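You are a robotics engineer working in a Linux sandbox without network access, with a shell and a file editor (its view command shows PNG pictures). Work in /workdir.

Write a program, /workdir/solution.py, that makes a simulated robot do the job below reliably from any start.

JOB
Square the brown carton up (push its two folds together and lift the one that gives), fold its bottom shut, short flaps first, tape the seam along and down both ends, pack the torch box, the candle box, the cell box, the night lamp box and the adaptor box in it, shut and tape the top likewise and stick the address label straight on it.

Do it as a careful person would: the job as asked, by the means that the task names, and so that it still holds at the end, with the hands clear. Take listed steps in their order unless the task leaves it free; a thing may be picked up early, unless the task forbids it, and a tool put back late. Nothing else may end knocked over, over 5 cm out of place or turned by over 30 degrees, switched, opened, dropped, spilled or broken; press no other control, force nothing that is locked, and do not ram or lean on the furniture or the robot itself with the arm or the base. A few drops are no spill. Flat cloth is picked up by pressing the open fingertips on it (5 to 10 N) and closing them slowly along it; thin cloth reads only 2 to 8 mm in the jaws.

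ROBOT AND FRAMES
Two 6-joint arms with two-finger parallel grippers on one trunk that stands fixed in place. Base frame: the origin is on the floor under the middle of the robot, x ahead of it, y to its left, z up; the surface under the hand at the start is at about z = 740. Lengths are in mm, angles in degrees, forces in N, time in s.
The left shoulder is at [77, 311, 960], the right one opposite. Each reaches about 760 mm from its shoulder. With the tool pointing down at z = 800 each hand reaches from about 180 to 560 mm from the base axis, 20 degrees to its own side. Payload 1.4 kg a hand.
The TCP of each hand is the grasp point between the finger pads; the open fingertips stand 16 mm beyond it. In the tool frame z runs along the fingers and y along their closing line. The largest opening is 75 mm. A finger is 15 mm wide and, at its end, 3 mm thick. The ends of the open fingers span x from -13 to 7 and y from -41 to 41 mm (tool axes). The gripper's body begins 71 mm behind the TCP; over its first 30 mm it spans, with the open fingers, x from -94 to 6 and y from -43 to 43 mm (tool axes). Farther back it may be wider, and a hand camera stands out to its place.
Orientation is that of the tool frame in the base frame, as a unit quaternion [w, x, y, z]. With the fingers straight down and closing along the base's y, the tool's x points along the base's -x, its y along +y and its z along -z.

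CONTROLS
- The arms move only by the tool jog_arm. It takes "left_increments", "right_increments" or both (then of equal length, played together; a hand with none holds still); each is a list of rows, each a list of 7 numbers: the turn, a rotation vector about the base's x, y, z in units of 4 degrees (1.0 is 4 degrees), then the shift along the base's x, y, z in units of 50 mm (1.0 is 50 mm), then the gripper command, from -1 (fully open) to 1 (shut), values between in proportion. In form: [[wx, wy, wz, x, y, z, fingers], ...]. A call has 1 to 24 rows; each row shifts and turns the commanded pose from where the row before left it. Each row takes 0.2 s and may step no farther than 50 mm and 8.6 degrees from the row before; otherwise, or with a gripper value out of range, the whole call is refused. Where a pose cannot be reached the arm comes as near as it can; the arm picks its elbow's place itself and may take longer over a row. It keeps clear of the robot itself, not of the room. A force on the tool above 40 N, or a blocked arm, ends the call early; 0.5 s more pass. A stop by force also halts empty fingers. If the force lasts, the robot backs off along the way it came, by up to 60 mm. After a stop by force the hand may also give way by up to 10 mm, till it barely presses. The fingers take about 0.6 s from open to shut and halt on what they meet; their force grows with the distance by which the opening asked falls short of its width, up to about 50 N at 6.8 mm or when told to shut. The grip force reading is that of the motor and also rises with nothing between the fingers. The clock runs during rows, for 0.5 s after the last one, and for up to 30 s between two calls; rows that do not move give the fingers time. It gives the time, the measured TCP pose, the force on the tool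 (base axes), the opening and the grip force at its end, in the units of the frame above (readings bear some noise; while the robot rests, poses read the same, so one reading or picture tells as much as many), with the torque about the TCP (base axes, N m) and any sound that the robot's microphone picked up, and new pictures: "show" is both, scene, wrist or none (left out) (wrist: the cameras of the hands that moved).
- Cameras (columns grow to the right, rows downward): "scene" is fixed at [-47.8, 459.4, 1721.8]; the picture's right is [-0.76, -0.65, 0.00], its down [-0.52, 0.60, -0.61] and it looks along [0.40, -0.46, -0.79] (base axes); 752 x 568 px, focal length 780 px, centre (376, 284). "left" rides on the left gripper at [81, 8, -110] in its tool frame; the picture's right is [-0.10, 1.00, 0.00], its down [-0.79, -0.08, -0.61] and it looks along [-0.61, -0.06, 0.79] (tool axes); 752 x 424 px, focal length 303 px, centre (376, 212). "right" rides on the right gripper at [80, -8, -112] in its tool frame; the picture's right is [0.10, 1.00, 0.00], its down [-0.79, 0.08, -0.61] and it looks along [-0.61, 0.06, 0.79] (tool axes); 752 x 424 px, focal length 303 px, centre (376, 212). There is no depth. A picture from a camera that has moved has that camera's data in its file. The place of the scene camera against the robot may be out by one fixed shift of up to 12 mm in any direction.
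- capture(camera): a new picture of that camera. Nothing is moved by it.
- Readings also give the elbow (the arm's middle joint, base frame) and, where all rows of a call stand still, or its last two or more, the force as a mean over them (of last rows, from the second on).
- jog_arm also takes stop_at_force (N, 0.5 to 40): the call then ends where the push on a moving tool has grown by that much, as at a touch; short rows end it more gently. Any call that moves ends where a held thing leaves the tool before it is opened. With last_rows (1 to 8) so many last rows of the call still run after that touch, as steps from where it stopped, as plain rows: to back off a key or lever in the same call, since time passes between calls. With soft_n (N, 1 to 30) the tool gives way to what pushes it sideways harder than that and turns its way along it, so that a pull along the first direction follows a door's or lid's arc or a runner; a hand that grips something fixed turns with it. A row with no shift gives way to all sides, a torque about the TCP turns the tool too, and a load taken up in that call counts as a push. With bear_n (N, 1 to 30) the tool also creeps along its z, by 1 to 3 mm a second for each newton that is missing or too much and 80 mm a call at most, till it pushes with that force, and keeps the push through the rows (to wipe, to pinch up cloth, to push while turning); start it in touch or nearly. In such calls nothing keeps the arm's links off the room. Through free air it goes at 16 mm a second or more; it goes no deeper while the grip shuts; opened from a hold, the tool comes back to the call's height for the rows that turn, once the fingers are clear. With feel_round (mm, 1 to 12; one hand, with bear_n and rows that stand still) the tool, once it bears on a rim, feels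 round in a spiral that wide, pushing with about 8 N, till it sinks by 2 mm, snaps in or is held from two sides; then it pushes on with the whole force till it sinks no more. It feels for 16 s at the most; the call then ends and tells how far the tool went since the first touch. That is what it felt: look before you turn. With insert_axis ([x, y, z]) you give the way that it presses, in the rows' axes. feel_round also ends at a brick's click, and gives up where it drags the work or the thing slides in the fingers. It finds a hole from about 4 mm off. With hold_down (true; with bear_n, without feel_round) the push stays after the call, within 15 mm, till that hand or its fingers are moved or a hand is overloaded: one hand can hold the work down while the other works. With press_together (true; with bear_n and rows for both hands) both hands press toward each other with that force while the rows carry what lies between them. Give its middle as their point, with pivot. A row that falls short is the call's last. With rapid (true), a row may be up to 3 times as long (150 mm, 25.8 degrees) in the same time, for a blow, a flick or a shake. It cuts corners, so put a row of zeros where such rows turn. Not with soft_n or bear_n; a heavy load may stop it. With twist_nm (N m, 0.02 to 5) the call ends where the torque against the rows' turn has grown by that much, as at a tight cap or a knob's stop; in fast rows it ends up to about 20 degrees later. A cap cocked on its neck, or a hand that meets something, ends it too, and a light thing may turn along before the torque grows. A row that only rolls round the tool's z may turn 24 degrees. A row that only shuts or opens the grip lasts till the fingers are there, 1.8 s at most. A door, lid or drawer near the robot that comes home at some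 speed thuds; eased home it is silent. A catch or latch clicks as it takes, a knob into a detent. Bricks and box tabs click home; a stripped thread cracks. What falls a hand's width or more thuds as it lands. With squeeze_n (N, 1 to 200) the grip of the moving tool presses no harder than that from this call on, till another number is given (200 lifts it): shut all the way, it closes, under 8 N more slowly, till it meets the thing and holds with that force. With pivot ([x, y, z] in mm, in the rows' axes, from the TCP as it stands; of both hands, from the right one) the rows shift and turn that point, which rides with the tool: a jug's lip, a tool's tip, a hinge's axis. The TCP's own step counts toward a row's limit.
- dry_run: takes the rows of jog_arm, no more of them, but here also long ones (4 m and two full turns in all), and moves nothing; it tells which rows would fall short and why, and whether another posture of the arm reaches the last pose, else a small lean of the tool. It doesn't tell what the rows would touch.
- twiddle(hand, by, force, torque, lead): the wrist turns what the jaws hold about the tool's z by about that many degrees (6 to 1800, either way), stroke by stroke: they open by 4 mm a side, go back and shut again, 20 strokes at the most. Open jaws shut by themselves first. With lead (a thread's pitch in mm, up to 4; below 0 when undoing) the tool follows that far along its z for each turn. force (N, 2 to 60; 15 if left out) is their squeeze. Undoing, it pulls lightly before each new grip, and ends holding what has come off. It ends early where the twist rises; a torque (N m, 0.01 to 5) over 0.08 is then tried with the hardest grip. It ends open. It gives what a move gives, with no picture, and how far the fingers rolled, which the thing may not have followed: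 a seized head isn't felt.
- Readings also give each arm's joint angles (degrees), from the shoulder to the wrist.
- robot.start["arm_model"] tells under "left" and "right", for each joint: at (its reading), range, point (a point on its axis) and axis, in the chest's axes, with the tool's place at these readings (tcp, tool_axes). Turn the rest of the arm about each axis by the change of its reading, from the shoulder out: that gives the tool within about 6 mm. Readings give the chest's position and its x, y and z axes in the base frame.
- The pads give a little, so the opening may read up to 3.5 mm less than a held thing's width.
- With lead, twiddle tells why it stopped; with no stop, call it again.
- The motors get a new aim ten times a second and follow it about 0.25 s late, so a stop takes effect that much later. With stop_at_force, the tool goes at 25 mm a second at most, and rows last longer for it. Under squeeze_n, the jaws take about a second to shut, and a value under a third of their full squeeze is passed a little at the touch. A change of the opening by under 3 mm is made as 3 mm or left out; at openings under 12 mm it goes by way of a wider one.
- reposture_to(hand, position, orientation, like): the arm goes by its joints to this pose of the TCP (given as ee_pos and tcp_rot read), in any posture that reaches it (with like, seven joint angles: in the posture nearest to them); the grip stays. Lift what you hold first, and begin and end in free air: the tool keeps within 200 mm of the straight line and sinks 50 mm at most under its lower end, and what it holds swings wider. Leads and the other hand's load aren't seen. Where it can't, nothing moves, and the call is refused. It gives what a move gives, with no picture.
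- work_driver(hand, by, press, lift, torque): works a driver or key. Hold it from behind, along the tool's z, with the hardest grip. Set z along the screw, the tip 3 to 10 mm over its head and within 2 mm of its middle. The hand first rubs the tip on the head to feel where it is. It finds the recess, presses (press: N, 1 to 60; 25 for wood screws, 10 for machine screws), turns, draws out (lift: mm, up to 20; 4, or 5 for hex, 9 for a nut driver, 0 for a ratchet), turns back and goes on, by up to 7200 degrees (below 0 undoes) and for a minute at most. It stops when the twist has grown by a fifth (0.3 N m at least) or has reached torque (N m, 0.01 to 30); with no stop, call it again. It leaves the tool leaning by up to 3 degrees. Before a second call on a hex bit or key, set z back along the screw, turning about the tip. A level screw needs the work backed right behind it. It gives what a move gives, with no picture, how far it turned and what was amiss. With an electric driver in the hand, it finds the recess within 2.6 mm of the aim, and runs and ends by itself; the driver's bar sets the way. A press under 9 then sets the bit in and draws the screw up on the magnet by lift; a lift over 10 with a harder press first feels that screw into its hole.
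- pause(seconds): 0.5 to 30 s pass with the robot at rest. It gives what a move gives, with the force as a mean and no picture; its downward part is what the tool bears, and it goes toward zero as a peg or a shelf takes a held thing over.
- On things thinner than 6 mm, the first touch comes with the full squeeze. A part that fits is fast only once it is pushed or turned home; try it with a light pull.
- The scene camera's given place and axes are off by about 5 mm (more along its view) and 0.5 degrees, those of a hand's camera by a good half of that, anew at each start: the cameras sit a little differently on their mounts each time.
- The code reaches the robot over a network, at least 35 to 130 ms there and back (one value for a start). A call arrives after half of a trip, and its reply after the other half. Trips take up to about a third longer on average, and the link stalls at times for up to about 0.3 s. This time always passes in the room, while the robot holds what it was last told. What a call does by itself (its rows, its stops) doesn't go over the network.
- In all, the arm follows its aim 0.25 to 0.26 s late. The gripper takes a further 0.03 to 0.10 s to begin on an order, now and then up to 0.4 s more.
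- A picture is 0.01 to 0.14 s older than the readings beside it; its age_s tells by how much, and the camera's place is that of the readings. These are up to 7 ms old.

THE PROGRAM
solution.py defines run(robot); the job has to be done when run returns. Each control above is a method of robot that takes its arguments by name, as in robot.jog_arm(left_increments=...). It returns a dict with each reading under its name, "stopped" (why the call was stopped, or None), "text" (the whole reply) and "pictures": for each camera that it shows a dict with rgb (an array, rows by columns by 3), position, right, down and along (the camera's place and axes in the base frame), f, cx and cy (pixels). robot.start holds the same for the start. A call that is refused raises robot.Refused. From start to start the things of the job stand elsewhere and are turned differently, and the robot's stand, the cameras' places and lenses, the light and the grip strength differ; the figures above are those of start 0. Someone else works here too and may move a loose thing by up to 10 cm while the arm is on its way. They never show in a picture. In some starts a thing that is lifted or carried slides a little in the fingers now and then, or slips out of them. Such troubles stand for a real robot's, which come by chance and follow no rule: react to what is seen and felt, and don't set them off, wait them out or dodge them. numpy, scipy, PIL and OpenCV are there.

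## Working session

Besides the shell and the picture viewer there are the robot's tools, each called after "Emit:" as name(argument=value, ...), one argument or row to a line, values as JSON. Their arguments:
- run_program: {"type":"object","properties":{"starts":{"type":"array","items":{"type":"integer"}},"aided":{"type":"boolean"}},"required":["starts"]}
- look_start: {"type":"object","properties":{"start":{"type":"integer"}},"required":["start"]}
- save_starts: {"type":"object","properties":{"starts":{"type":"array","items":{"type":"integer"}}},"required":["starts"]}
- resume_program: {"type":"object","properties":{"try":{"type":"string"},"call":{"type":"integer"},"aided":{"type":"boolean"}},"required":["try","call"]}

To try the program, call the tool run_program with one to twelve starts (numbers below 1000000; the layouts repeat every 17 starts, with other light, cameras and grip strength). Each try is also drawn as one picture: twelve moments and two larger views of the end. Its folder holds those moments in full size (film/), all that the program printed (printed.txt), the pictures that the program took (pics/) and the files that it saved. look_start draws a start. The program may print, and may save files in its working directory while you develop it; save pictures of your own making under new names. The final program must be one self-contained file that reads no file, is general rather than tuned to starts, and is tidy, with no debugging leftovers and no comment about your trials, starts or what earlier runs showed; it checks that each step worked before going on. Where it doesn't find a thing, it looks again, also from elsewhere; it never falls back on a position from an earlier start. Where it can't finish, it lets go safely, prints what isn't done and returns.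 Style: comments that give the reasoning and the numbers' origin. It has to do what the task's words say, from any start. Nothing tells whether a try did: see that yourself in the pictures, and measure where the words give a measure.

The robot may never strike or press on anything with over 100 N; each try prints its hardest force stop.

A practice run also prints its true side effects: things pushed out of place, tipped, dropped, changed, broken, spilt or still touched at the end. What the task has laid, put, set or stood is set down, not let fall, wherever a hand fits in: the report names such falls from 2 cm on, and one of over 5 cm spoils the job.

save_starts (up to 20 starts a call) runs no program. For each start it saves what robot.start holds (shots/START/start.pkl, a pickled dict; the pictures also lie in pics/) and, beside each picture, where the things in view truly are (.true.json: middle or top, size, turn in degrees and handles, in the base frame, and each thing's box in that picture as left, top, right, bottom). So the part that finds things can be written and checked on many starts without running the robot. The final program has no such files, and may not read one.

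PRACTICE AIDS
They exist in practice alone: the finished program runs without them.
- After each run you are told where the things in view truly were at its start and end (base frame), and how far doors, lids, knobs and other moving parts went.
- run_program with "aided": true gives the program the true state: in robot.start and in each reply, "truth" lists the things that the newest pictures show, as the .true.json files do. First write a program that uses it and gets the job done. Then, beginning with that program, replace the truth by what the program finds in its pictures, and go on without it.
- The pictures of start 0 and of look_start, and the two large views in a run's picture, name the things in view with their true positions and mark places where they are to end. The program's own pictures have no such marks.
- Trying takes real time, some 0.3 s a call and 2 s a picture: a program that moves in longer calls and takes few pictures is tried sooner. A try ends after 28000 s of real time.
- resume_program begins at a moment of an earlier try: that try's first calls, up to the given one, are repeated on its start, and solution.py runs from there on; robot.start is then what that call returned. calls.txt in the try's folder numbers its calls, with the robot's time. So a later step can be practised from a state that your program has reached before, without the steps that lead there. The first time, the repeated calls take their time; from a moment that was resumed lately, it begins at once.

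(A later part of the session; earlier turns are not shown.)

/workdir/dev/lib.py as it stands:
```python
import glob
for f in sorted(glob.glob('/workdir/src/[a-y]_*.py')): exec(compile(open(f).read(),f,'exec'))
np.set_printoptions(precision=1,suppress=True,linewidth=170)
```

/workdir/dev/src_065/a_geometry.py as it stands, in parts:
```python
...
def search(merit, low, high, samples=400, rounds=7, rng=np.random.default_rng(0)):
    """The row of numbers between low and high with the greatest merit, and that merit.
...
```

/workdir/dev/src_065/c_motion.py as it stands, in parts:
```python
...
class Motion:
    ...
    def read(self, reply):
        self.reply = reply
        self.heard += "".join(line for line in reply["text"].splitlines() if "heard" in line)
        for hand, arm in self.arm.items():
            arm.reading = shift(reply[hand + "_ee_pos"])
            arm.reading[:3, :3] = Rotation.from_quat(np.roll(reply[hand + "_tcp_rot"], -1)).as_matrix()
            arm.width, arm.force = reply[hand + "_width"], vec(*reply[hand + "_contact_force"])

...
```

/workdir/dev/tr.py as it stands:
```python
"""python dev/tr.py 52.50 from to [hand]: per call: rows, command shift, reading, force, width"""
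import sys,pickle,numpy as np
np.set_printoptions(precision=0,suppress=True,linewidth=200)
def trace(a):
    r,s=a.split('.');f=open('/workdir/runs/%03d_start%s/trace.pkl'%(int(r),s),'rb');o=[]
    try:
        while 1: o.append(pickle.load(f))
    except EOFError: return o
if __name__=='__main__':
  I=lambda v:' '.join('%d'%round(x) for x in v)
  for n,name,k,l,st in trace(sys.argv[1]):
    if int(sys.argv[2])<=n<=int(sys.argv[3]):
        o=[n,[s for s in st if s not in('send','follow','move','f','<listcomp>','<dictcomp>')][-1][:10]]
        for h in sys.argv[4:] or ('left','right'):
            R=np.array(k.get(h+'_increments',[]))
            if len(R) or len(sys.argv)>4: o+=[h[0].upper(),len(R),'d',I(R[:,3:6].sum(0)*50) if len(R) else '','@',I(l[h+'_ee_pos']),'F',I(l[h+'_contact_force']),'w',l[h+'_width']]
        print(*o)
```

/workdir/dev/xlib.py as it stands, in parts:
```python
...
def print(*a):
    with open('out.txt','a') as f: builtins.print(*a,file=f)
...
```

```bash
cd /workdir && cat src/k_*.py
```

```text
# ---------------------------------------------------------------------------------------------
# The label. It is pinched by the end that sticks out of the feeder and laid along the seam, its
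# drooping far end first. The left hand dabs that end down before the right one lets go.
# ---------------------------------------------------------------------------------------------


def label_grip(row):
    """The hand on the label, 22 mm in from its end. A row is its turn, its pitch and its side."""
    return (shift(22 - LABEL[0] / 2, 0, 0) @ rz(row[..., 0]) @ ry(90 + row[..., 1])
            @ rz(90 + 180 * np.round(row[..., 2])) @ raised(-TIP))


def plan_dabs(bot, label, places, right_tools):
    """How the left hand presses on the label at these places along it, clear of the right one."""
    def dab(row, along, height=0):
        return touching(label @ rx(-row[..., 0]) @ ry(-row[..., 1]) @ rz(row[..., 2]) @ DOWN,
                        place(label, (along, 0, height)), DOWNWARD)

    def risk(rows):
        return 0.02 * ((rows[:, :2] / 30) ** 2).sum(-1) + sum(
            bot.risk({"left": dab(rows, along)[0], "right": tool}, 0, bot.blocks("carton", "label"),
                     bot.things["carton"].blocks(), margin=5) for along in places for tool in right_tools)

    return partial(dab, choose(risk, (0, -30, -150), (50, 45, 150), "press the label on"))


def take_label(bot, attempt):
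    top = levelled(bot.look("carton", HANDS, carton_freedom(3, 2)).pose) @ raised(TOP)
    feeder, others = bot.look("feeder", ["right"]), bot.blocks("feeder")

    def risk(rows):
        total = 0.01 * (rows[:, 0] / 30) ** 2 + 0.03 * ((rows[:, 1] - 15) / 10) ** 2
        for at in (feeder.pose, feeder.pose @ shift(-40, 0, 0), top @ raised(20), top @ shift(-50, 0, 20)):
            total = total + bot.risk({"right": at @ label_grip(rows)}, 20, others + feeder.blocks()[1:], alone=True)
        return total

    grip = bot.label_grip = label_grip(choose(risk, (-60, 0, 0), (60, 35, 1), "take the label"))
    bot.rest("left")
    bot.hover("right", "feeder", lambda thing: thing.pose @ shift(-45, 0, 0) @ grip, 30)
    label = bot.things["feeder"].pose
    bot.settle({"right": label @ shift(-28, 0, 0) @ grip})
    bot.settle({"right": label @ grip})
    bot.fingers("right", 0)
    bot.move({"right": raised(25) @ label @ grip}, speed=40)
    bot.move({"right": raised(130) @ label @ grip})
    # The label is too thin to be felt in the fingers, but the feeder is dark without it.
    if bot.shows("white", place(label, vec(*np.meshgrid(range(5, 50, 8), range(-24, 25, 8)), 0)), ["right", "scene"]) > 0.45:
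        raise Trouble("the label was missed")
    bot.arm["right"].holds = "label"


def lay_label(bot, attempt):
    if "label" in bot.things:
        return
    if attempt:
        bot.look("carton", ["left"], carton_freedom(3, 2))
        bot.rest("left")
    top, grip = levelled(bot.things["carton"].pose) @ raised(TOP), bot.label_grip
    bot.travel("right", top @ shift(15, 0, 95) @ grip, 150)
    bot.confirm_carton()
    bot.settle({"right": top @ shift(15, 0, 75) @ grip})
    drawn_back = top @ shift(-50, 0, 20) @ grip
    dab = plan_dabs(bot, top, [25], [top @ shift(-4, 0, 20) @ grip, drawn_back])
    try:
        bot.move({"right": [top @ shift(*step) @ grip for step in ((8, 0, 50), (0, 0, 30), (-4, 0, 20))]}, speed=40)
        bot.travel("left", dab(25, 35)[0], opening=0)
        for force in (0, 6):
            bot.press("left", dab(25), force)
    finally:    # its far end sticks to the carton by now
        bot.things["label"], bot.arm["right"].holds = label_at(top @ raised(2)), None
        bot.fingers("right", 16)
        bot.move({"right": drawn_back}, speed=30)
    peek(bot, "left", "right")  # DEBUG
    bot.move({"left": dab(25, 50)[0]}, speed=150)


def press_label(bot, attempt):
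    bot.rest(*HANDS)
    dab, places = plan_dabs(bot, bot.things["label"].pose, (-47, 47), [bot.arm["right"].pose]), (47, 0, -25, -47)
    bot.travel("left", dab(places[0], 35)[0], opening=0)
    for last, along in zip(places[:1] + places, places):
        bot.move({"left": [dab(last, 18)[0], dab(along, 18)[0], dab(along)[0]]})
        bot.press("left", dab(along), 6)
    bot.move({"left": dab(places[-1], 50)[0]}, speed=150)
    label, carton = bot.look("label", ["left"]), bot.look("carton", ["left"], carton_freedom(1, 1))
    log("  label at", origin(inverse(carton.pose) @ label.pose), heading(inverse(carton.pose) @ label.pose))  # DEBUG
    if abs(wrap(heading(label.pose) - heading(carton.pose), 180)) > 8:
        raise Trouble("the label sits askew")
```

```bash
cd /workdir && W=190 dev/t.sh 67.105 385,450; cat dev/t.sh
```

```text
== 13 putting the gun aside call 689 t=1061 cpu=112
 plan lay the gun down [ 311.5 -251 -89.1] risk 0.00
== 14 putting the gun back call 696 t=1076 cpu=114
 see #699 gun 0.96 [ 310 -250 769.] -88.9 err [-4 -3 0.] -0.2 tilt 0
 plan move the gun [ 40 18.5 -1 248.4 -492.2 -115.1] risk 0.01
 see #702 gun 0.94 [ 309 -247 769.] -88.3 err [-5 1 0.] 0.4 tilt 0
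 see #716 gun 0.98 [ 335 -473 769.] 11.8 err [-6 -2 -0.] -0.6 tilt 0
== 15 taking the label call 716 t=1103 cpu=115
 see #721 carton 0.97 [444 78 790.] -24.3 c 92.2 [90 89 90 88.] err [ 0 -0 -2.] | [415, 6, 792] yaw 156.0 tilt 90 lw=87
 see #724 feeder 0.87 [ 658 -276 815.] -14.1 err [-2 -6 0.] -0.4 tilt 0
 plan take the label [15.8 34.5 0.7] risk 0.29
 see #728 feeder 0.91 [ 656 -275 815.] -13.0 err [-4 -5 0.] 0.7 tilt 0
 >> 731 stopped in row 3 (right hand): the force on the tool passed its limit at 42 N (the readings are from after the stop); the commanded pose is now the measured one
!! TROUBLE stopped in row 3 (right hand): the force on the tool passed its limit at 42 N (the readings are from after the stop); the commanded pose is now the measured one
 #734 [415, 6, 792] yaw 156.0 tilt 90 lw=87
 see #741 carton 0.95 [444 79 790.] -24.3 c 92.3 [90 89 90 88.] err [ 0 0 -3.] | [415, 6, 792] yaw 156.0 tilt 90 lw=87
 see #744 feeder 0.65 [ 657 -276 815.] -13.2 err [ 19 74 -113.] 18.5 tilt 68
 see #747 feeder 0.68 [ 657 -277 815.] -13.3 err [ 80 179 -255.] 14.4 tilt 59
 see #750 feeder 0.53 [731 74 814.] -1.1 err [ 55 443 -84.] 30.6 tilt 60
 see #753 feeder 0.00 [1311 359 815.] 66.4 err [ 757 822 -337.] 4.1 tilt 51
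!! TROUBLE the feeder can't be found
 #754 [415, 6, 792] yaw 156.0 tilt 90 lw=87
 see #761 carton 0.97 [443 79 790.] -24.3 c 92.9 [90 88 90 88.] err [ 0 -1 -3.] | [415, 6, 792] yaw 156.0 tilt 90 lw=87
 see #764 feeder 0.63 [ 657 -278 815.] -13.3 err [ -27 100 -124.] 26.4 tilt 60
 see #767 feeder 0.69 [ 657 -279 815.] -13.2 err [ 50 197 -289.] 26.5 tilt 49
 see #770 feeder 0.64 [ 816 -121 814.] 86.3 err [145 239 -81.] 25.0 tilt 62
 see #773 feeder 0.23 [365 183 816.] -111.3 err [-184 686 -311.] 9.4 tilt 55
!! TROUBLE the feeder can't be found
 #774 [415, 6, 792] yaw 156.0 tilt 90 lw=87
 see #782 carton 0.94 [442 80 790.] -24.4 c 93.3 [90 87 90 89.] err [-1 1 -2.] | [415, 6, 792] yaw 156.0 tilt 90 lw=87
 see #785 feeder 0.68 [ 656 -278 815.] -13.5 err [ 20 82 -105.] 16.2 tilt 67
 see #788 feeder 0.78 [ 657 -276 815.] -13.3 err [ 142 201 -216.] -42.6 tilt 74
 plan take the label [12.8 35 0.9] risk 0.36
 see #792 feeder 0.70 [ 659 -275 815.] -12.3 err [ 50 -15 -1.] 4.4 tilt 28
 see #796 feeder 0.62 [ 657 -276 815.] -12.9 err [-49 86 24.] 6.8 tilt 122
 see #799 feeder 0.64 [ 668 -278 814.] -14.9 err [-37 87 26.] 0.8 tilt 124
 see #802 feeder 0.24 [ 692 -343 814.] 153.9 err [-13 22 26.] -10.4 tilt 124
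 see #805 feeder 0.55 [960 -52 816.] -35.0 err [257 311 28.] -19.3 tilt 124
!! TROUBLE the feeder can't be found
 #806 [415, 6, 792] yaw 156.0 tilt 90 lw=87
 #808 [415, 6, 792] yaw 156.0 tilt 90 lw=87
END 15 taking the label: the feeder can't be found
#!/bin/bash
# dev/t.sh 53.52 N : last N useful lines (or from,to)
f=$(printf "/workdir/runs/%03d_start%s/out.txt" ${1%.*} ${1#*.})
if [[ $2 == *,* ]]; then sed -n ${2}p $f; else cat $f; fi | grep -v -E "^ *view" | sed -E 's/ rw=[0-9]+//g; s/ [a-z][bt]f=9[012]//g; s/\. / /g; s/  +/ /g; s/(\| )+/| /g' | cut -c1-${W:-165} | if [[ $2 == *,* ]]; then cat; else tail -$2; fi
```

```bash
cd /workdir && W=190 dev/t.sh 67.103 555,620
```

```text
 see #998 carton 0.90 [446 59 793.] -26.3 c 91.5 [90 89 90 89.] err [0 0 0.] | [413, 2, 792] yaw 155.0 tilt 90 lw=88
 see #1001 feeder 0.67 [ 498 -196 815.] -17.2 err [-1 -4 0.] -0.6 tilt 0
 see #1004 feeder 0.80 [ 499 -196 814.] -16.5 err [ 0 -4 -1.] 0.1 tilt 0
 plan take the label [ 9.9 28.4 0.9] risk 0.18
 see #1008 feeder 0.62 [ 500 -200 814.] -17.7 err [ 1 -8 -1.] -1.2 tilt 0
 see #1012 feeder 0.72 [ 497 -197 814.] -17.6 err [-2 -5 -1.] -1.0 tilt 0
 see #1015 feeder 0.52 [ 499 -193 814.] -14.3 err [-0 -1 -1.] 2.2 tilt 0
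 see #1019 feeder 0.76 [ 497 -197 814.] -17.3 err [-2 -5 -1.] -0.7 tilt 0
 see #1022 feeder 0.47 [ 500 -193 814.] -14.4 err [ 1 -1 -1.] 2.2 tilt 0
 see #1026 feeder 0.76 [ 498 -197 814.] -17.2 err [-2 -5 -1.] -0.6 tilt 0
!! TROUBLE the feeder has been moved
 #1027 [413, 2, 792] yaw 155.0 tilt 90 lw=88
 see #1034 carton 0.88 [446 61 792.] -26.3 c 92.1 [90 88 90 89.] err [ 0 1 -1.] | [413, 2, 792] yaw 155.0 tilt 90 lw=88
 see #1037 feeder 0.69 [ 497 -195 814.] -16.9 err [-2 -3 -1.] -0.3 tilt 0
 see #1040 feeder 0.79 [ 499 -196 812.] -16.9 err [ 0 -4 -3.] -0.3 tilt 0
 plan take the label [11.3 31.9 0.9] risk 0.23
 see #1044 feeder 0.48 [ 502 -192 812.] -14.3 err [ 3 1 -3.] 2.3 tilt 0
 see #1048 feeder 0.76 [ 498 -197 812.] -17.3 err [-1 -5 -3.] -0.7 tilt 0
 see #1051 feeder 0.62 [ 497 -197 812.] -12.2 err [-2 -5 -3.] 4.3 tilt 0
 see #1055 feeder 0.76 [ 497 -197 812.] -17.5 err [-2 -5 -3.] -1.0 tilt 0
 see #1058 feeder 0.70 [ 505 -195 812.] -17.6 err [ 6 -3 -3.] -1.0 tilt 0
 see #1062 feeder 0.75 [ 497 -194 812.] -17.2 err [-2 -2 -3.] -0.7 tilt 0
!! TROUBLE the feeder has been moved
 #1063 [413, 2, 792] yaw 155.0 tilt 90 lw=88
 see #1070 carton 0.90 [446 61 792.] -26.0 c 91.5 [90 88 90 89.] err [ 0 2 -1.] | [413, 2, 792] yaw 155.0 tilt 90 lw=88
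 see #1073 feeder 0.64 [ 497 -198 812.] -17.3 err [-2 -5 -3.] -0.7 tilt 0
 see #1076 feeder 0.79 [ 500 -195 811.] -16.9 err [ 1 -3 -4.] -0.3 tilt 0
 plan take the label [12.9 33.2 0.5] risk 0.26
 see #1080 feeder 0.71 [ 505 -195 811.] -17.9 err [ 6 -3 -4.] -1.3 tilt 0
 shows white 0.80 [34.3 42 ]
!! TROUBLE the label was missed
 #1089 [413, 2, 792] yaw 155.0 tilt 90 lw=88
 see #1097 carton 0.86 [446 61 792.] -26.0 c 91.7 [90 88 90 88.] err [-0 2 -1.] | [413, 2, 792] yaw 155.0 tilt 90 lw=88
 see #1100 feeder 0.22 [ 414 -185 811.] -69.5 err [ -34 188 -114.] 11.1 tilt 72
 see #1103 feeder 0.32 [ 405 -206 811.] -5.9 err [ -23 236 -269.] -39.3 tilt 65
 see #1106 feeder 0.41 [464 124 811.] -41.7 err [ 60 426 -57.] -35.1 tilt 87
 see #1109 feeder 0.65 [864 289 811.] 76.0 err [ 465 739 -305.] 32.5 tilt 55
!! TROUBLE the feeder can't be found
 #1110 [413, 2, 792] yaw 155.0 tilt 90 lw=88
 #1113 [413, 2, 792] yaw 155.0 tilt 90 lw=88
END 15 taking the label: the feeder can't be found
```

```bash
cd /workdir && python dev/pic.py 2 1 67.105:727,728,744,745 && cp /tmp/m.png /tmp/m1.png; python dev/tr.py 67.105 725 734 right; cat dev/pic.py | head -30; ls runs/067_start105/pics | tail -70 | head -30; grep -n "def feeder_at" -B2 -A16 src/d_*.py
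```

```text
725 travel R 0 d  @ 629 -343 978 F -3 -1 0 w 0.0
726 travel R 12 d -67 90 -144 @ 570 -250 838 F 0 1 1 w 30.1
729 settle R 2 d 18 -4 2 @ 583 -256 835 F -3 0 1 w 30.1
730 settle R 2 d 28 -7 -1 @ 611 -263 836 F -3 0 2 w 30.1
731 fingers R 3 d 0 0 0 @ 617 -262 849 F 0 1 1 w 0.3
732 anchor R 0 d  @ 617 -262 849 F 0 0 0 w 0.3
733 anchor R 0 d  @ 617 -262 848 F -1 0 0 w 0.3
"""python dev/pic.py cols scale [@l,t,r,b] RUN:n,n,n ...  -> /tmp/m.png  (RUN like 41.12)"""
import sys,cv2,numpy as np,pickle,glob,os
exec(open('/workdir/dev/data.py').read().split('def rgb')[0])
cols,k=int(sys.argv[1]),float(sys.argv[2]);ims=[];crop=None
if os.path.exists('/tmp/m.png'): os.remove('/tmp/m.png')
for a in sys.argv[3:]:
    if a[0]=='@': crop=[int(v) for v in a[1:].split(',')] if a[1:] else None;continue
    r,ns=a.split(':');S=shots('%03d_start%s'%(int(r.split('.')[0]),r.split('.')[1]))
    for n in ns.split(','):
        s=min(S,key=lambda s:abs(s['n']-int(n)));im=cv2.imread(s['file'])
        if crop: im=im[crop[1]:crop[3],crop[0]:crop[2]]
        im=np.uint8(255*(cv2.resize(im,None,fx=k,fy=k,interpolation=cv2.INTER_AREA if k<1 else cv2.INTER_CUBIC)/255.)**.8);cv2.putText(im,'%s #%d'%(r,s['n']),(3,14),0,.5,(0,255,255));ims.append(im)
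h,w=(max(i.shape[j] for i in ims) for j in (0,1));ims=[np.pad(i,((0,h-i.shape[0]),(0,w-i.shape[1]),(0,0))) for i in ims]
while len(ims)%cols: ims.append(ims[0]*0)
cv2.imwrite('/tmp/m.png',np.vstack([np.hstack(ims[i:i+cols]) for i in range(0,len(ims),cols)]))
778_scene.json
778_scene.png
780_right.json
780_right.png
781_scene.json
781_scene.png
782_scene.json
782_scene.png
787_left.json
787_left.png
788_right.json
788_right.png
789_scene.json
789_scene.png
791_right.json
791_right.png
792_scene.json
792_scene.png
794_right.json
794_right.png
795_scene.json
795_scene.png
797_right.json
797_right.png
798_scene.json
798_scene.png
800_right.json
800_right.png
801_scene.json
801_scene.png
115-
116-
117:def feeder_at(pose):
118-    """The label feeder. Its origin is the middle of the label, which sticks out toward -x."""
119-    label, body = block((0, 0, 0), LABEL), block((32, 0, -38), (109, 113, 74))
120-    return Thing(pose, [label, body], [("white", label), ("black", body)])
121-
122-
123-def board_at(pose):
124-    """The leaflet that leans at the back of the table."""
125-    sheet = ry(BOARD_LEAN), vec(2, 420, 297) / 2
126-    return Thing(pose, [sheet], [("white", sheet)])
127-
128-
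129-def table_at(pose):
130-    """The table's top. Its parts are the spaces to keep out of: the strip at its back where spares
131-    are kept, the wall behind it, and what stands on the benches to its left and right."""
132-    border = [b for s in (-1, 1) for b in (block((335 * s, 0, 0), (30, 930, 1)), block((0, 450 * s, 0), (700, 30, 1)))]
133-    return Thing(pose, [block((260, 0, 30), (180, 930, 60)), block((400, 0, 300), (100, 2000, 600)),
```

View /tmp/m1.png

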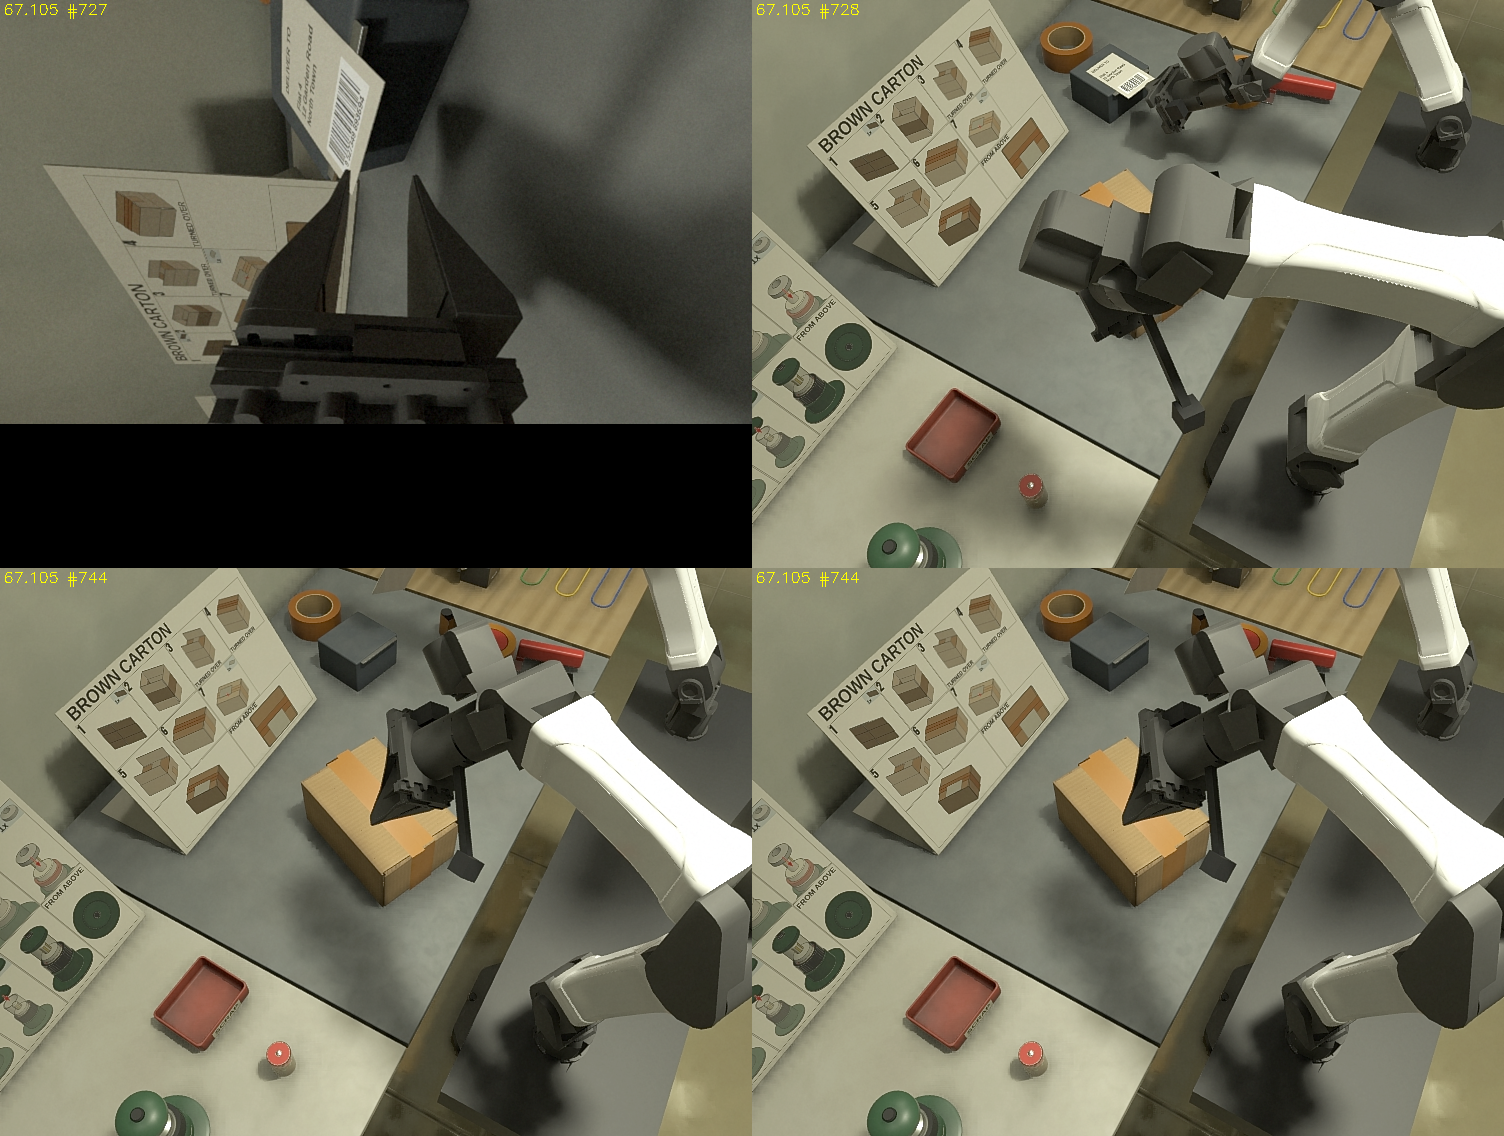

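```bash
cd /workdir && cat dev/tr.py; cat > dev/lab.py <<'E'
import pickle,glob,re,sys,numpy as np
for d in sorted(glob.glob('/workdir/runs/0[56]*_start*')):
    try: o=open(d+'/out.txt').read()
    except: continue
    if '== 15' not in o: continue
    o15=o.split('== 15')[1]; c0=int(re.search(r'call (\d+)',o15).group(1))
    P=re.findall(r'plan take the label \[(.*?)\] risk (\S+)',o15); S=re.findall(r'see #(\d+) feeder (\S+) .*err \[(.*?)\] (\S+)',o15.split('== 16')[0])
    print(d[-12:],P[-1:] ,[(s[1],s[2]) for s in S[:3]],re.findall(r'shows white (\S+)',o15)[:2], 'TROUBLE' in o15)
E
python dev/lab.py | sed -E 's/  +/ /g' | cut -c1-210
```

```text
"""python dev/tr.py 52.50 from to [hand]: per call: rows, command shift, reading, force, width"""
import sys,pickle,numpy as np
np.set_printoptions(precision=0,suppress=True,linewidth=200)
def trace(a):
    r,s=a.split('.');f=open('/workdir/runs/%03d_start%s/trace.pkl'%(int(r),s),'rb');o=[]
    try:
        while 1: o.append(pickle.load(f))
    except EOFError: return o
if __name__=='__main__':
  I=lambda v:' '.join('%d'%round(x) for x in v)
  for n,name,k,l,st in trace(sys.argv[1]):
    if int(sys.argv[2])<=n<=int(sys.argv[3]):
        o=[n,[s for s in st if s not in('send','follow','move','f','<listcomp>','<dictcomp>')][-1][:10]]
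        for h in sys.argv[4:] or ('left','right'):
            R=np.array(k.get(h+'_increments',[]))
            if len(R) or len(sys.argv)>4: o+=[h[0].upper(),len(R),'d',I(R[:,3:6].sum(0)*50) if len(R) else '','@',I(l[h+'_ee_pos']),'F',I(l[h+'_contact_force']),'w',l[h+'_width']]
        print(*o)
/060_start72 [('12.8 31.4 0.9', '0.20')] [('0.79', '-2. -3. 0.'), ('0.93', '-6. -2. 0.')] [] False
/060_start73 [('13.7 33.7 0.9', '0.27')] [('0.79', ' 1. -3. 0.'), ('0.87', '-2. 1. 0.')] [] False
/062_start68 [(' 2.8 30.1 0.6', '0.97')] [('0.68', '-7. -8. 0.'), ('0.88', '-8. -8. 2.'), ('0.75', '-16. -9. 2.')] [] True
/062_start69 [('10.2 29.6 0.7', '0.20')] [('0.83', '-2. -5. 0.'), ('0.82', '-5. -3. 0.')] [] False
/062_start76 [('12.7 27.5 1. ', '0.17')] [('0.80', '-1. -5. 0.'), ('0.87', '-4. -2. 0.')] [] False
/062_start77 [('60. 35. 0.4', '0.50')] [('0.74', '-1. -4. 0.'), ('0.84', '-4. -1. 0.'), ('0.66', ' 35. 46. -67.')] [] True
/062_start80 [('14.7 25. 0.8', '0.12')] [('0.75', ' 1. -3. 0.'), ('0.83', ' 0. -2. 0.')] [] False
/062_start81 [('11.1 34.5 0.8', '0.33')] [('0.78', ' 0. -3. 0.'), ('0.85', '-3. -1. 0.')] [] False
/062_start82 [('12.1 29.7 0.7', '0.20')] [('0.83', '-0. -3. -0.'), ('0.82', '-1. 2. -0.')] [] False
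/062_start83 [(' 5. 26.5 0.9', '0.18')] [('0.78', '-1. -7. -0.'), ('0.80', '-2. -6. -0.')] [] False
/063_start68 [(' 4.1 23.8 1. ', '0.33')] [('0.73', '-6. -8. 0.'), ('0.81', '-14. -10. 0.')] ['0.00'] False
/064_start88 [('18.9 26.6 0.6', '0.16')] [('0.83', '-3. -6. 0.'), ('0.83', '-5. -2. 0.')] ['0.02'] False
/064_start89 [('14.2 33. 0.7', '0.23')] [('0.83', '-1. -5. 0.'), ('0.81', '-3. -3. 0.')] ['0.00'] False
/064_start90 [('10.9 27.7 0.8', '0.17')] [('0.79', ' 2. -3. 0.'), ('0.83', '-2. 1. 0.')] ['0.06'] False
/064_start91 [(' 8.3 27.7 0.6', '0.16')] [('0.87', '-2. -5. 0.'), ('0.92', '-6. -4. 0.')] ['0.02'] False
/064_start92 [('14.4 35. 0.5', '0.32')] [('0.81', ' 2. -2. 0.'), ('0.88', '1. 2. 0.')] ['0.00'] False
/064_start96 [('13.6 34.5 0.7', '0.29')] [('0.83', ' 3. -4. 0.'), ('0.88', '-1. 1. 0.')] ['0.00'] False
067_start102 [('11. 19.4 1. ', '0.85')] [('0.70', ' 1. -3. 0.'), ('0.92', '-2. -4. 1.'), ('0.82', '-7. -2. 1.')] ['0.00'] False
067_start103 [('12.9 33.2 0.5', '0.26')] [('0.67', '-1. -4. 0.'), ('0.80', ' 0. -4. -1.'), ('0.62', ' 1. -8. -1.')] ['0.80'] True
067_start104 [('19.6 33.8 1. ', '0.28')] [('0.85', ' 2. -1. 0.'), ('0.88', '-0. 2. 0.')] ['0.00'] False
067_start105 [('12.8 35. 0.9', '0.36')] [('0.87', '-2. -6. 0.'), ('0.91', '-4. -5. 0.'), ('0.65', ' 19. 74. -113.')] [] True
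067_start107 [('12.7 30.4 0.8', '0.21')] [('0.83', '-0. -2. 0.'), ('0.84', '-1. -1. 0.')] ['0.11'] False
067_start109 [('15.2 29.5 0.8', '0.20')] [('0.87', ' 2. -1. 0.'), ('0.83', '0. 1. 0.')] ['0.00'] False
067_start112 [('17.3 19.9 0.5', '0.34')] [('0.75', ' 2. -1. 0.'), ('0.80', '-4. -2. 0.')] ['0.00'] False
067_start114 [('14.1 30.4 0.6', '0.21')] [('0.81', ' 2. -3. 0.'), ('0.81', '-1. -2. 0.')] ['0.02'] False
067_start115 [('12.5 33. 0.9', '0.34')] [('0.70', '-1. -4. 0.'), ('0.87', '-4. -2. 0.')] ['0.00'] False
```

```bash
cd /workdir && cat > /tmp/q2.py <<'E'
import sys,glob,re,numpy as np
sys.path.insert(0,'/workdir/dev')
from tr import trace
for d in sorted(glob.glob('/workdir/runs/06*_start*')):
    o=open(d+'/out.txt').read() if glob.glob(d+'/out.txt') else ''
    if '== 15' not in o: continue
    a=d[-12:].strip('/').replace('_start','.'); T=trace(a)
    P=re.findall(r'plan take the label \[(.*?)\]',o)
    for i,(n,name,k,l,st) in enumerate(T):
        if 'take_label' in st and 'fingers' in st and 'travel' not in st:
            p0=np.array(T[i-1][3]['right_ee_pos']);p1=np.array(l['right_ee_pos'])
            print(a,n,P[-1],'at',p0.round(),'d',(p1-p0).round(),'F',np.round(l['right_contact_force']),'F0',np.round(T[i-1][3]['right_contact_force']),'w',l['right_width'],'nextF',np.round(T[i+1][3]['right_contact_force']))
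E
python /tmp/q2.py | sed -E 's/  +/ /g; s/\. / /g'; sed -n '/def fingers/,/def wait/p' src/c_*.py; sed -n '/def send/,/def anchor/p' src/c_*.py
```

```text
063.68 869 4.1 23.8 1 at [ 556 -376 830.] d [ 3 -1 10.] F [-1 -0 1.] F0 [ 1 -0 0.] w 0.2 nextF [ 2 -0 -2.]
064.88 683 18.9 26.6 0.6 at [ 608 -262 834.] d [ 3 -0 8.] F [-3 0 2.] F0 [-2 -1 1.] w 0.2 nextF [ 2 1 -2.]
064.89 877 14.2 33 0.7 at [ 479 -206 841.] d [ 5 0 11.] F [-3 1 3.] F0 [-1 0 1.] w 0.4 nextF [ 0 0 -1.]
064.90 874 10.9 27.7 0.8 at [ 579 -211 824.] d [4 1 9.] F [-4 0 3.] F0 [-4 0 3.] w 0.4 nextF [ 2 1 -2.]
064.91 785 8.3 27.7 0.6 at [ 514 -270 818.] d [ 3 -0 7.] F [-3 -1 3.] F0 [-2 -0 2.] w 0.3 nextF [ 0 1 -2.]
064.92 951 14.4 35 0.5 at [ 638 -379 827.] d [ 4 -2 11.] F [-5 1 3.] F0 [-5 1 2.] w 0.4 nextF [ 2 -0 -2.]
064.96 735 13.6 34.5 0.7 at [ 632 -259 826.] d [ 6 0 13.] F [-4 -0 4.] F0 [-4 -0 1.] w 0.4 nextF [ 3 1 -2.]
067.102 908 11 19.4 1 at [ 561 -374 831.] d [ 1 -0 5.] F [-1 -1 1.] F0 [-1 0 0.] w 0.3 nextF [ 2 -1 -2.]
067.103 1084 12.9 33.2 0.5 at [ 463 -162 824.] d [-0 1 2.] F [-7 -0 2.] F0 [-2 -1 1.] w 8.0 nextF [ 5 -1 -13.]
067.104 717 19.6 33.8 1 at [ 604 -227 823.] d [ 5 2 11.] F [0 1 4.] F0 [ 0 -0 1.] w 0.2 nextF [ 3 0 -2.]
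067.105 731 12.8 35 0.9 at [ 611 -263 836.] d [ 6 1 13.] F [0 1 1.] F0 [-3 0 2.] w 0.3 nextF [ 0 -0 0.]
067.105 732 12.8 35 0.9 at [ 617 -262 849.] d [ 0 0 -0.] F [ 0 -0 0.] F0 [0 1 1.] w 0.3 nextF [-1 0 -0.]
067.105 733 12.8 35 0.9 at [ 617 -262 849.] d [-0 0 -0.] F [-1 0 -0.] F0 [ 0 -0 0.] w 0.3 nextF [ 3 0 -1.]
067.107 705 12.7 30.4 0.8 at [ 581 -212 825.] d [ 3 -1 9.] F [ 1 -1 -0.] F0 [ 1 -0 -2.] w 0.3 nextF [ 0 0 -3.]
067.109 823 15.2 29.5 0.8 at [ 637 -381 826.] d [ 3 -1 8.] F [-3 0 2.] F0 [-4 0 2.] w 0.2 nextF [ 2 -0 -3.]
067.112 965 17.3 19.9 0.5 at [ 630 -308 814.] d [ 2 -1 9.] F [ 0 -0 -1.] F0 [-0 0 -2.] w 0.0 nextF [-0 -1 -1.]
067.114 673 14.1 30.4 0.6 at [ 580 -213 825.] d [ 5 1 10.] F [-2 1 2.] F0 [-3 -0 2.] w 0.0 nextF [ 2 1 -2.]
067.115 796 12.5 33 0.9 at [ 593 -305 833.] d [ 7 -1 19.] F [-0 0 2.] F0 [-1 -0 -2.] w 0.0 nextF [ 2 0 -1.]
    def fingers(self, hand, opening, squeeze=200, rows=3):
        """Open or shut one hand at rest; gives the width that it then reads."""
        arm = self.arm[hand]
        arm.opening = opening
        self.send({hand: [arm.command] * rows}, squeeze_n=squeeze)
        return arm.width

    def wait(self, seconds):
    def send(self, poses, **options):
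        """Command these poses, one a row. False if the robot would not go all the way."""
        rows = {}
        for hand, way in poses.items():
            arm, way = self.arm[hand], np.concatenate([[self.arm[hand].command], way])
            turns = rotation_vector(way[1:] @ inverse(way[:-1])) / 4
            fingers = np.full((len(turns), 1), np.clip(1 - 2 * arm.opening / FULL_OPENING, -1, 1))
            rows[hand] = np.hstack([turns, np.diff(origin(way), axis=0) / 50, fingers]).tolist()
            arm.command = way[-1]
        for first in range(0, len(turns), ROWS):
            part = {hand + "_increments": r[first:first + ROWS] for hand, r in rows.items()}
            self.read(self.robot.jog_arm(**part, **options))
            stopped = self.reply["stopped"]
            if stopped or "out of reach" in self.reply["text"]:
                for hand in HANDS if stopped else poses:
                    self.anchor(hand)
                if stopped:
                    raise Trouble(str(stopped))
                return False
        return True

    def anchor(self, hand):
```

```bash
cd /workdir && python dev/pic.py 2 1 67.105:743,746,791,763 && cp /tmp/m.png /tmp/m1.png; python dev/gl.py 67.105:724,728 | tail; cp /tmp/m.png /tmp/m2.png; grep -n "^LABEL\|^FINGER\|^PALM\|^TIP" -A1 src/*.py
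```

```text
67.105 True see #724 feeder 0.87 [ 658. -276. 815.] -14.1 err [-2. -6. 0.] -0.4 tilt 0
67.105 True see #728 feeder 0.91 [ 656. -275. 815.] -13.0 err [-4. -5. 0.] 0.7 tilt 0
src/b_arm.py:15:TIP = 16.0                                  # the fingertips lie this far beyond the TCP
src/b_arm.py-16-FULL_OPENING = 75.0
--
src/b_arm.py:25:FINGER = np.vstack([_row((7 - r, y, z, r), (back, y, z, r), count) for z, y, r, back, count in (
src/b_arm.py-26-    (13.5, 1, 2.5, -5, 3), (7, 1.5, 3, -10, 3), (0, 2, 3.5, -15, 4), (-8, 3, 4, -21, 4),
--
src/b_arm.py:28:PALM = np.vstack(
src/b_arm.py-29-    [_row((x, -33, -79, 11), (x, 33, -79, 11), 4) for x in (-84, -44, -4)]      # finger rails
--
src/d_things.py:12:LABEL, LABEL_LEVEL = vec(114, 76, 0.3), TABLE + 75
src/d_things.py-13-BOARD_LEAN, BOARD_LEVEL = 30.0, TABLE + 133
--
src/e_plan.py:9:FINGER_COUNT = 2 * len(FINGER)
src/e_plan.py-10-HAND_COUNT = FINGER_COUNT + len(PALM)
--
src/i_tape.py:8:TIP_BACK = 140.0                                # the carton is drawn back by this as it tips over
src/i_tape.py-9-HOLD = 22.0                                     # newtons; their friction on the table outdoes the gun's push
```

View /tmp/m1.png

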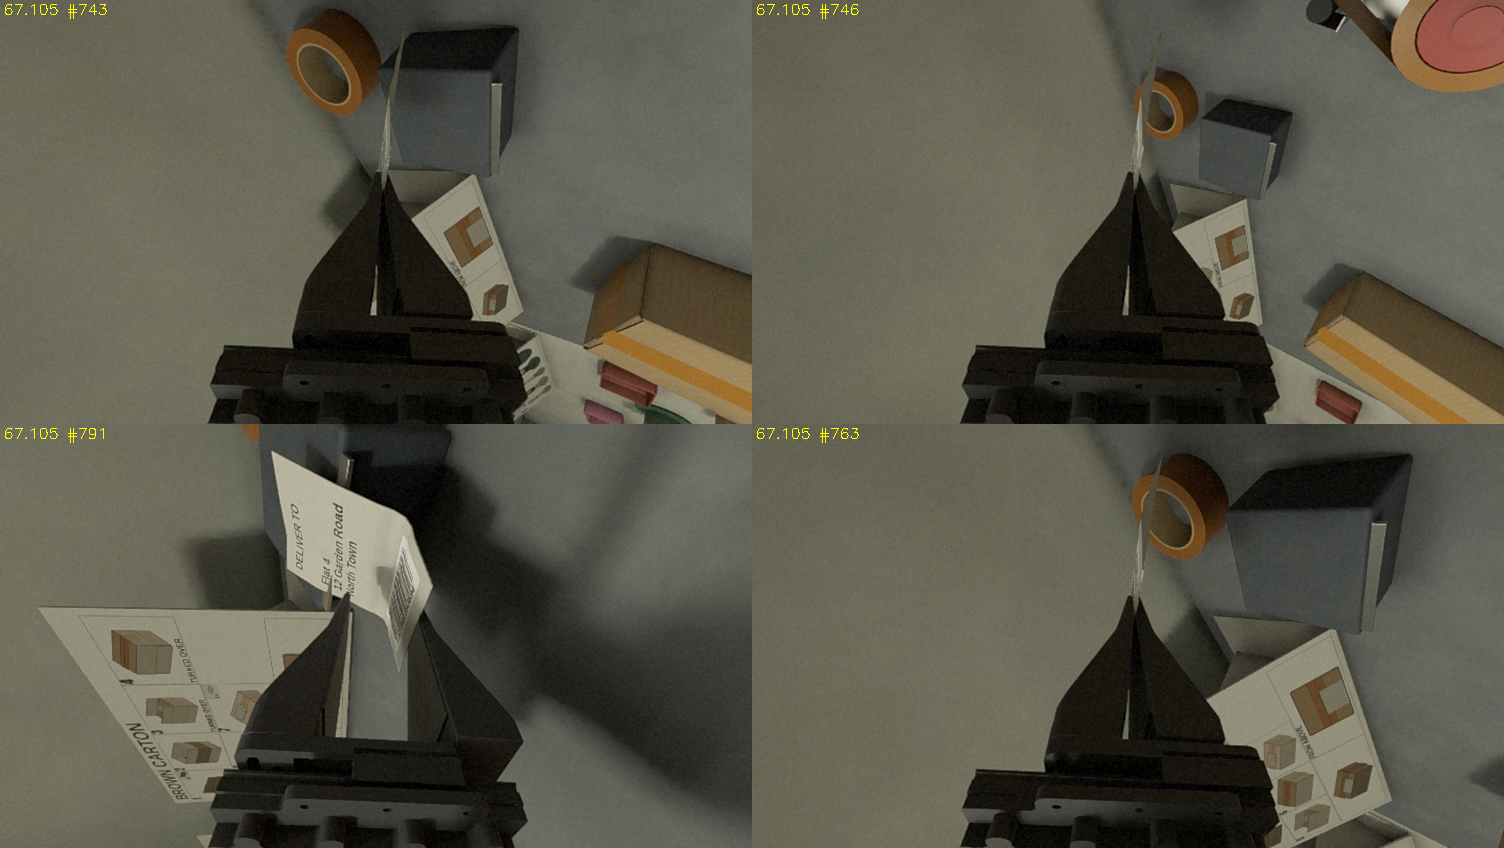

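```bash
cd /workdir && cat dev/gl.py dev/rp.py; sed -n '/^def fit/,$p' src/f_*.py
```

```text
"""replay glances: python dev/gl.py 47.5:307,310 ... (draws /tmp/m.png) | 47.5 [name-part] (all, no drawing; prints only bad ones)"""
import sys
exec(open('/workdir/dev/lib.py').read());exec(open('/workdir/dev/dbg.py').read().split('\n#--')[0]);exec(open('/workdir/dev/data.py').read())
LINES=[];log=lambda *a:LINES.append(' '.join(str(round(float(x),1) if isinstance(x,(float,np.floating)) else x) for x in a))
def runname(a): r,s=a.split('.');return '%03d_start%s'%(int(r),s)
def glances(run):
    f=open(f'/workdir/runs/{run}/glances.pkl','rb');o=[]
    try:
        while 1: o.append(pickle.load(f))
    except EOFError: return o
def replay_bot(run,g,S):
    n,name,cams,st=g[:4];ss=[S[n+1+i] for i in range(len(cams))]
    r=FR(ss[0]['last']);b=Watcher(r);restore(b,st);r.T=truths([s for k,s in S.items() if k<=n+len(cams)]);r.n=n+len(cams);V=[]
    def view(c):
        s=[s for s in ss if s['camera']==c][0];V.append(View(b.cameras[c],dict(s['pic'],rgb=rgb(s)),b.arm));return V[-1]
    b.view=view;return b,V,ss
def unpack(v):
    if isinstance(v,tuple) and v and v[0]=='thing':
        o=object.__new__(globals()[v[1]]);vars(o).update(v[2]);return o
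    return [unpack(x) for x in v] if isinstance(v,list) else v
if __name__=='__main__':
  ims=[];parts=[a for a in sys.argv[1:] if not a[0].isdigit()]
  for a in [a for a in sys.argv[1:] if a[0].isdigit()]:
    run=runname(a.split(':')[0]);S={s['n']:s for s in shots(run)};want=[int(k) for k in a.split(':')[1].split(',')] if ':' in a else None;P=[]
    for g in glances(run):
        n,name,cams=g[:3]
        if want and n+len(cams) not in want or parts and not any(p in name for p in parts): continue
        b,V,ss=replay_bot(run,g,S);args=unpack(g[4]) if len(g)>4 else [carton_freedom(6,15)]*(name=='carton')
        got=[];_j=judge;judge=lambda b,n,t:(got.append(t),_j(b,n,t));ok=b.glance(name,cams,*args);judge=_j;P.append(got[-1].proof)
        if want or not ok or P[-1]<.78: print(a.split(':')[0],ok,' '.join(LINES[-1].split())[:170])
        if want:
            fit([got[-1]],[args[0] if args else SLIDES],V,b.blocks(name,'table'),(4,));k=1 if name in('carton',) else 2 if name=='gun' else 2.2
            draw(V,ss,'/tmp/g.png',len(V),k,(400,330));im=cv2.imread('/tmp/g.png');ims+=[i for i in np.split(im,im.shape[1]//400,1) if i.any()]
    if not want: print(a,len(P),np.round(np.percentile(P,(0,10,50)),2).tolist() if P else '')
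  if ims: sheet(ims,4)
"""helpers: bot_at('52.41',step) -> bot with that step's state; goto(bot,run,n) sets readings of call n"""
import sys;_A=sys.argv;sys.argv=['x'];__name__='x';exec(open('/workdir/dev/gl.py').read());exec(open('/workdir/dev/tr.py').read());sys.argv=_A
np.set_printoptions(precision=1,suppress=True,linewidth=200)
def bot_at(run,n):
    """state at the last glance before call n, readings of call n"""
    g=[g for g in glances(runname(run)) if g[0]<=n][-1];l=[t for t in trace(run) if t[0]<=n][-1][3]
    b=Watcher(FR(l));restore(b,g[3]);b.read(dict(l,text=''));return b
def fit_once(things, freedoms, views, others, reach, calibrate):
    """Move the things' outlines onto the edges within `reach` mm of them.

    The unknowns, each in units of how far it may be out, are the things' freedoms, a jitter for
    each view and, to calibrate, the cameras' errors. The outlines are linear in them."""
    cameras = list(dict.fromkeys(v.camera for v in views)) if calibrate else []
    ends = np.cumsum([0] + [len(f) for f in freedoms] + [6] * len(views) + [18] * len(cameras))
    columns = {id(key): slice(a, b) for key, a, b in zip(things + views + cameras, ends, ends[1:])}
    tiny, outlines, expected = 0.01, [], np.zeros(ends[-1])
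    for camera in cameras:
        expected[columns[id(camera)]] = -camera.errors / np.maximum(CAMERA_ERRORS[camera.name], 1e-9)
    for thing, freedom in zip(things, freedoms):
        frames = Outline.frames(thing)
        nudged = [Outline.frames(thing.varied(by)) if by.any() else frames for by in tiny * np.diag(freedom)]
        hiding = list(others) + [b for t in things if t is not thing for b in t.blocks()]
        for view in views:
            line = Outline(thing, view, hiding, reach)
            if len(line.pixels) < 5:
                continue
            line.thing, line.slopes = thing, np.zeros((ends[-1], len(line.pixels)))
            line.slopes[columns[id(thing)]] = [line.offsets(f, view.pose) / tiny for f in nudged]
            line.slopes[columns[id(view)]] = [line.offsets(frames, view.pose @ twist(by)) / tiny
                                              for by in tiny * np.diag(JITTER)]
            if calibrate:
                line.slopes[columns[id(view.camera)]] = [
                    line.offsets(frames, view.pose_with(view.camera.errors + by)) / tiny
                    for by in tiny * np.diag(CAMERA_ERRORS[view.camera.name])]
            outlines.append(line)
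    unknowns = np.zeros(ends[-1])
    for share in np.linspace(1, 0, 14):
        normal, right = np.eye(ends[-1]), expected.copy()
        for line in outlines:
            widest = line.at.shape[1] / 4
            blur = max(1.0, widest / 5) ** (1 - share) * widest ** share
            edge, sure = line.match(unknowns @ line.slopes, blur)
            normal += (line.slopes * sure) @ line.slopes.T / (1 + blur) ** 2
            right += (line.slopes * sure) @ edge / (1 + blur) ** 2
        unknowns = np.linalg.solve(normal, right)
    for camera in cameras:
        camera.errors = camera.errors + unknowns[columns[id(camera)]] * CAMERA_ERRORS[camera.name]
    for view in views if calibrate else ():
        view.aim()
    for view in views: view.jitter = unknowns[columns[id(view)]] * JITTER  # DEBUG
    fit_once.lines = [(l, unknowns @ l.slopes) for l in outlines]  # DEBUG
    doubts, fitted = np.sqrt(np.diag(inverse(normal))), []
    for thing, freedom in zip(things, freedoms):
        hits = [line.match(unknowns @ line.slopes, 1.2)[1] > 0.4 for line in outlines if line.thing is thing]
        fitted.append(thing.varied(unknowns[columns[id(thing)]] * freedom))
        fitted[-1].proof = np.concatenate(hits + [[False] * 5]).mean()  # the share of it that showed
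        fitted[-1].doubt = doubts[columns[id(thing)]] * freedom
    return fitted


def fit(things, freedoms, views, others=(), reaches=(14, 4), calibrate=False):
    for reach in reaches:
        things = fit_once(things, freedoms, views, others, reach, calibrate)
    return things
```

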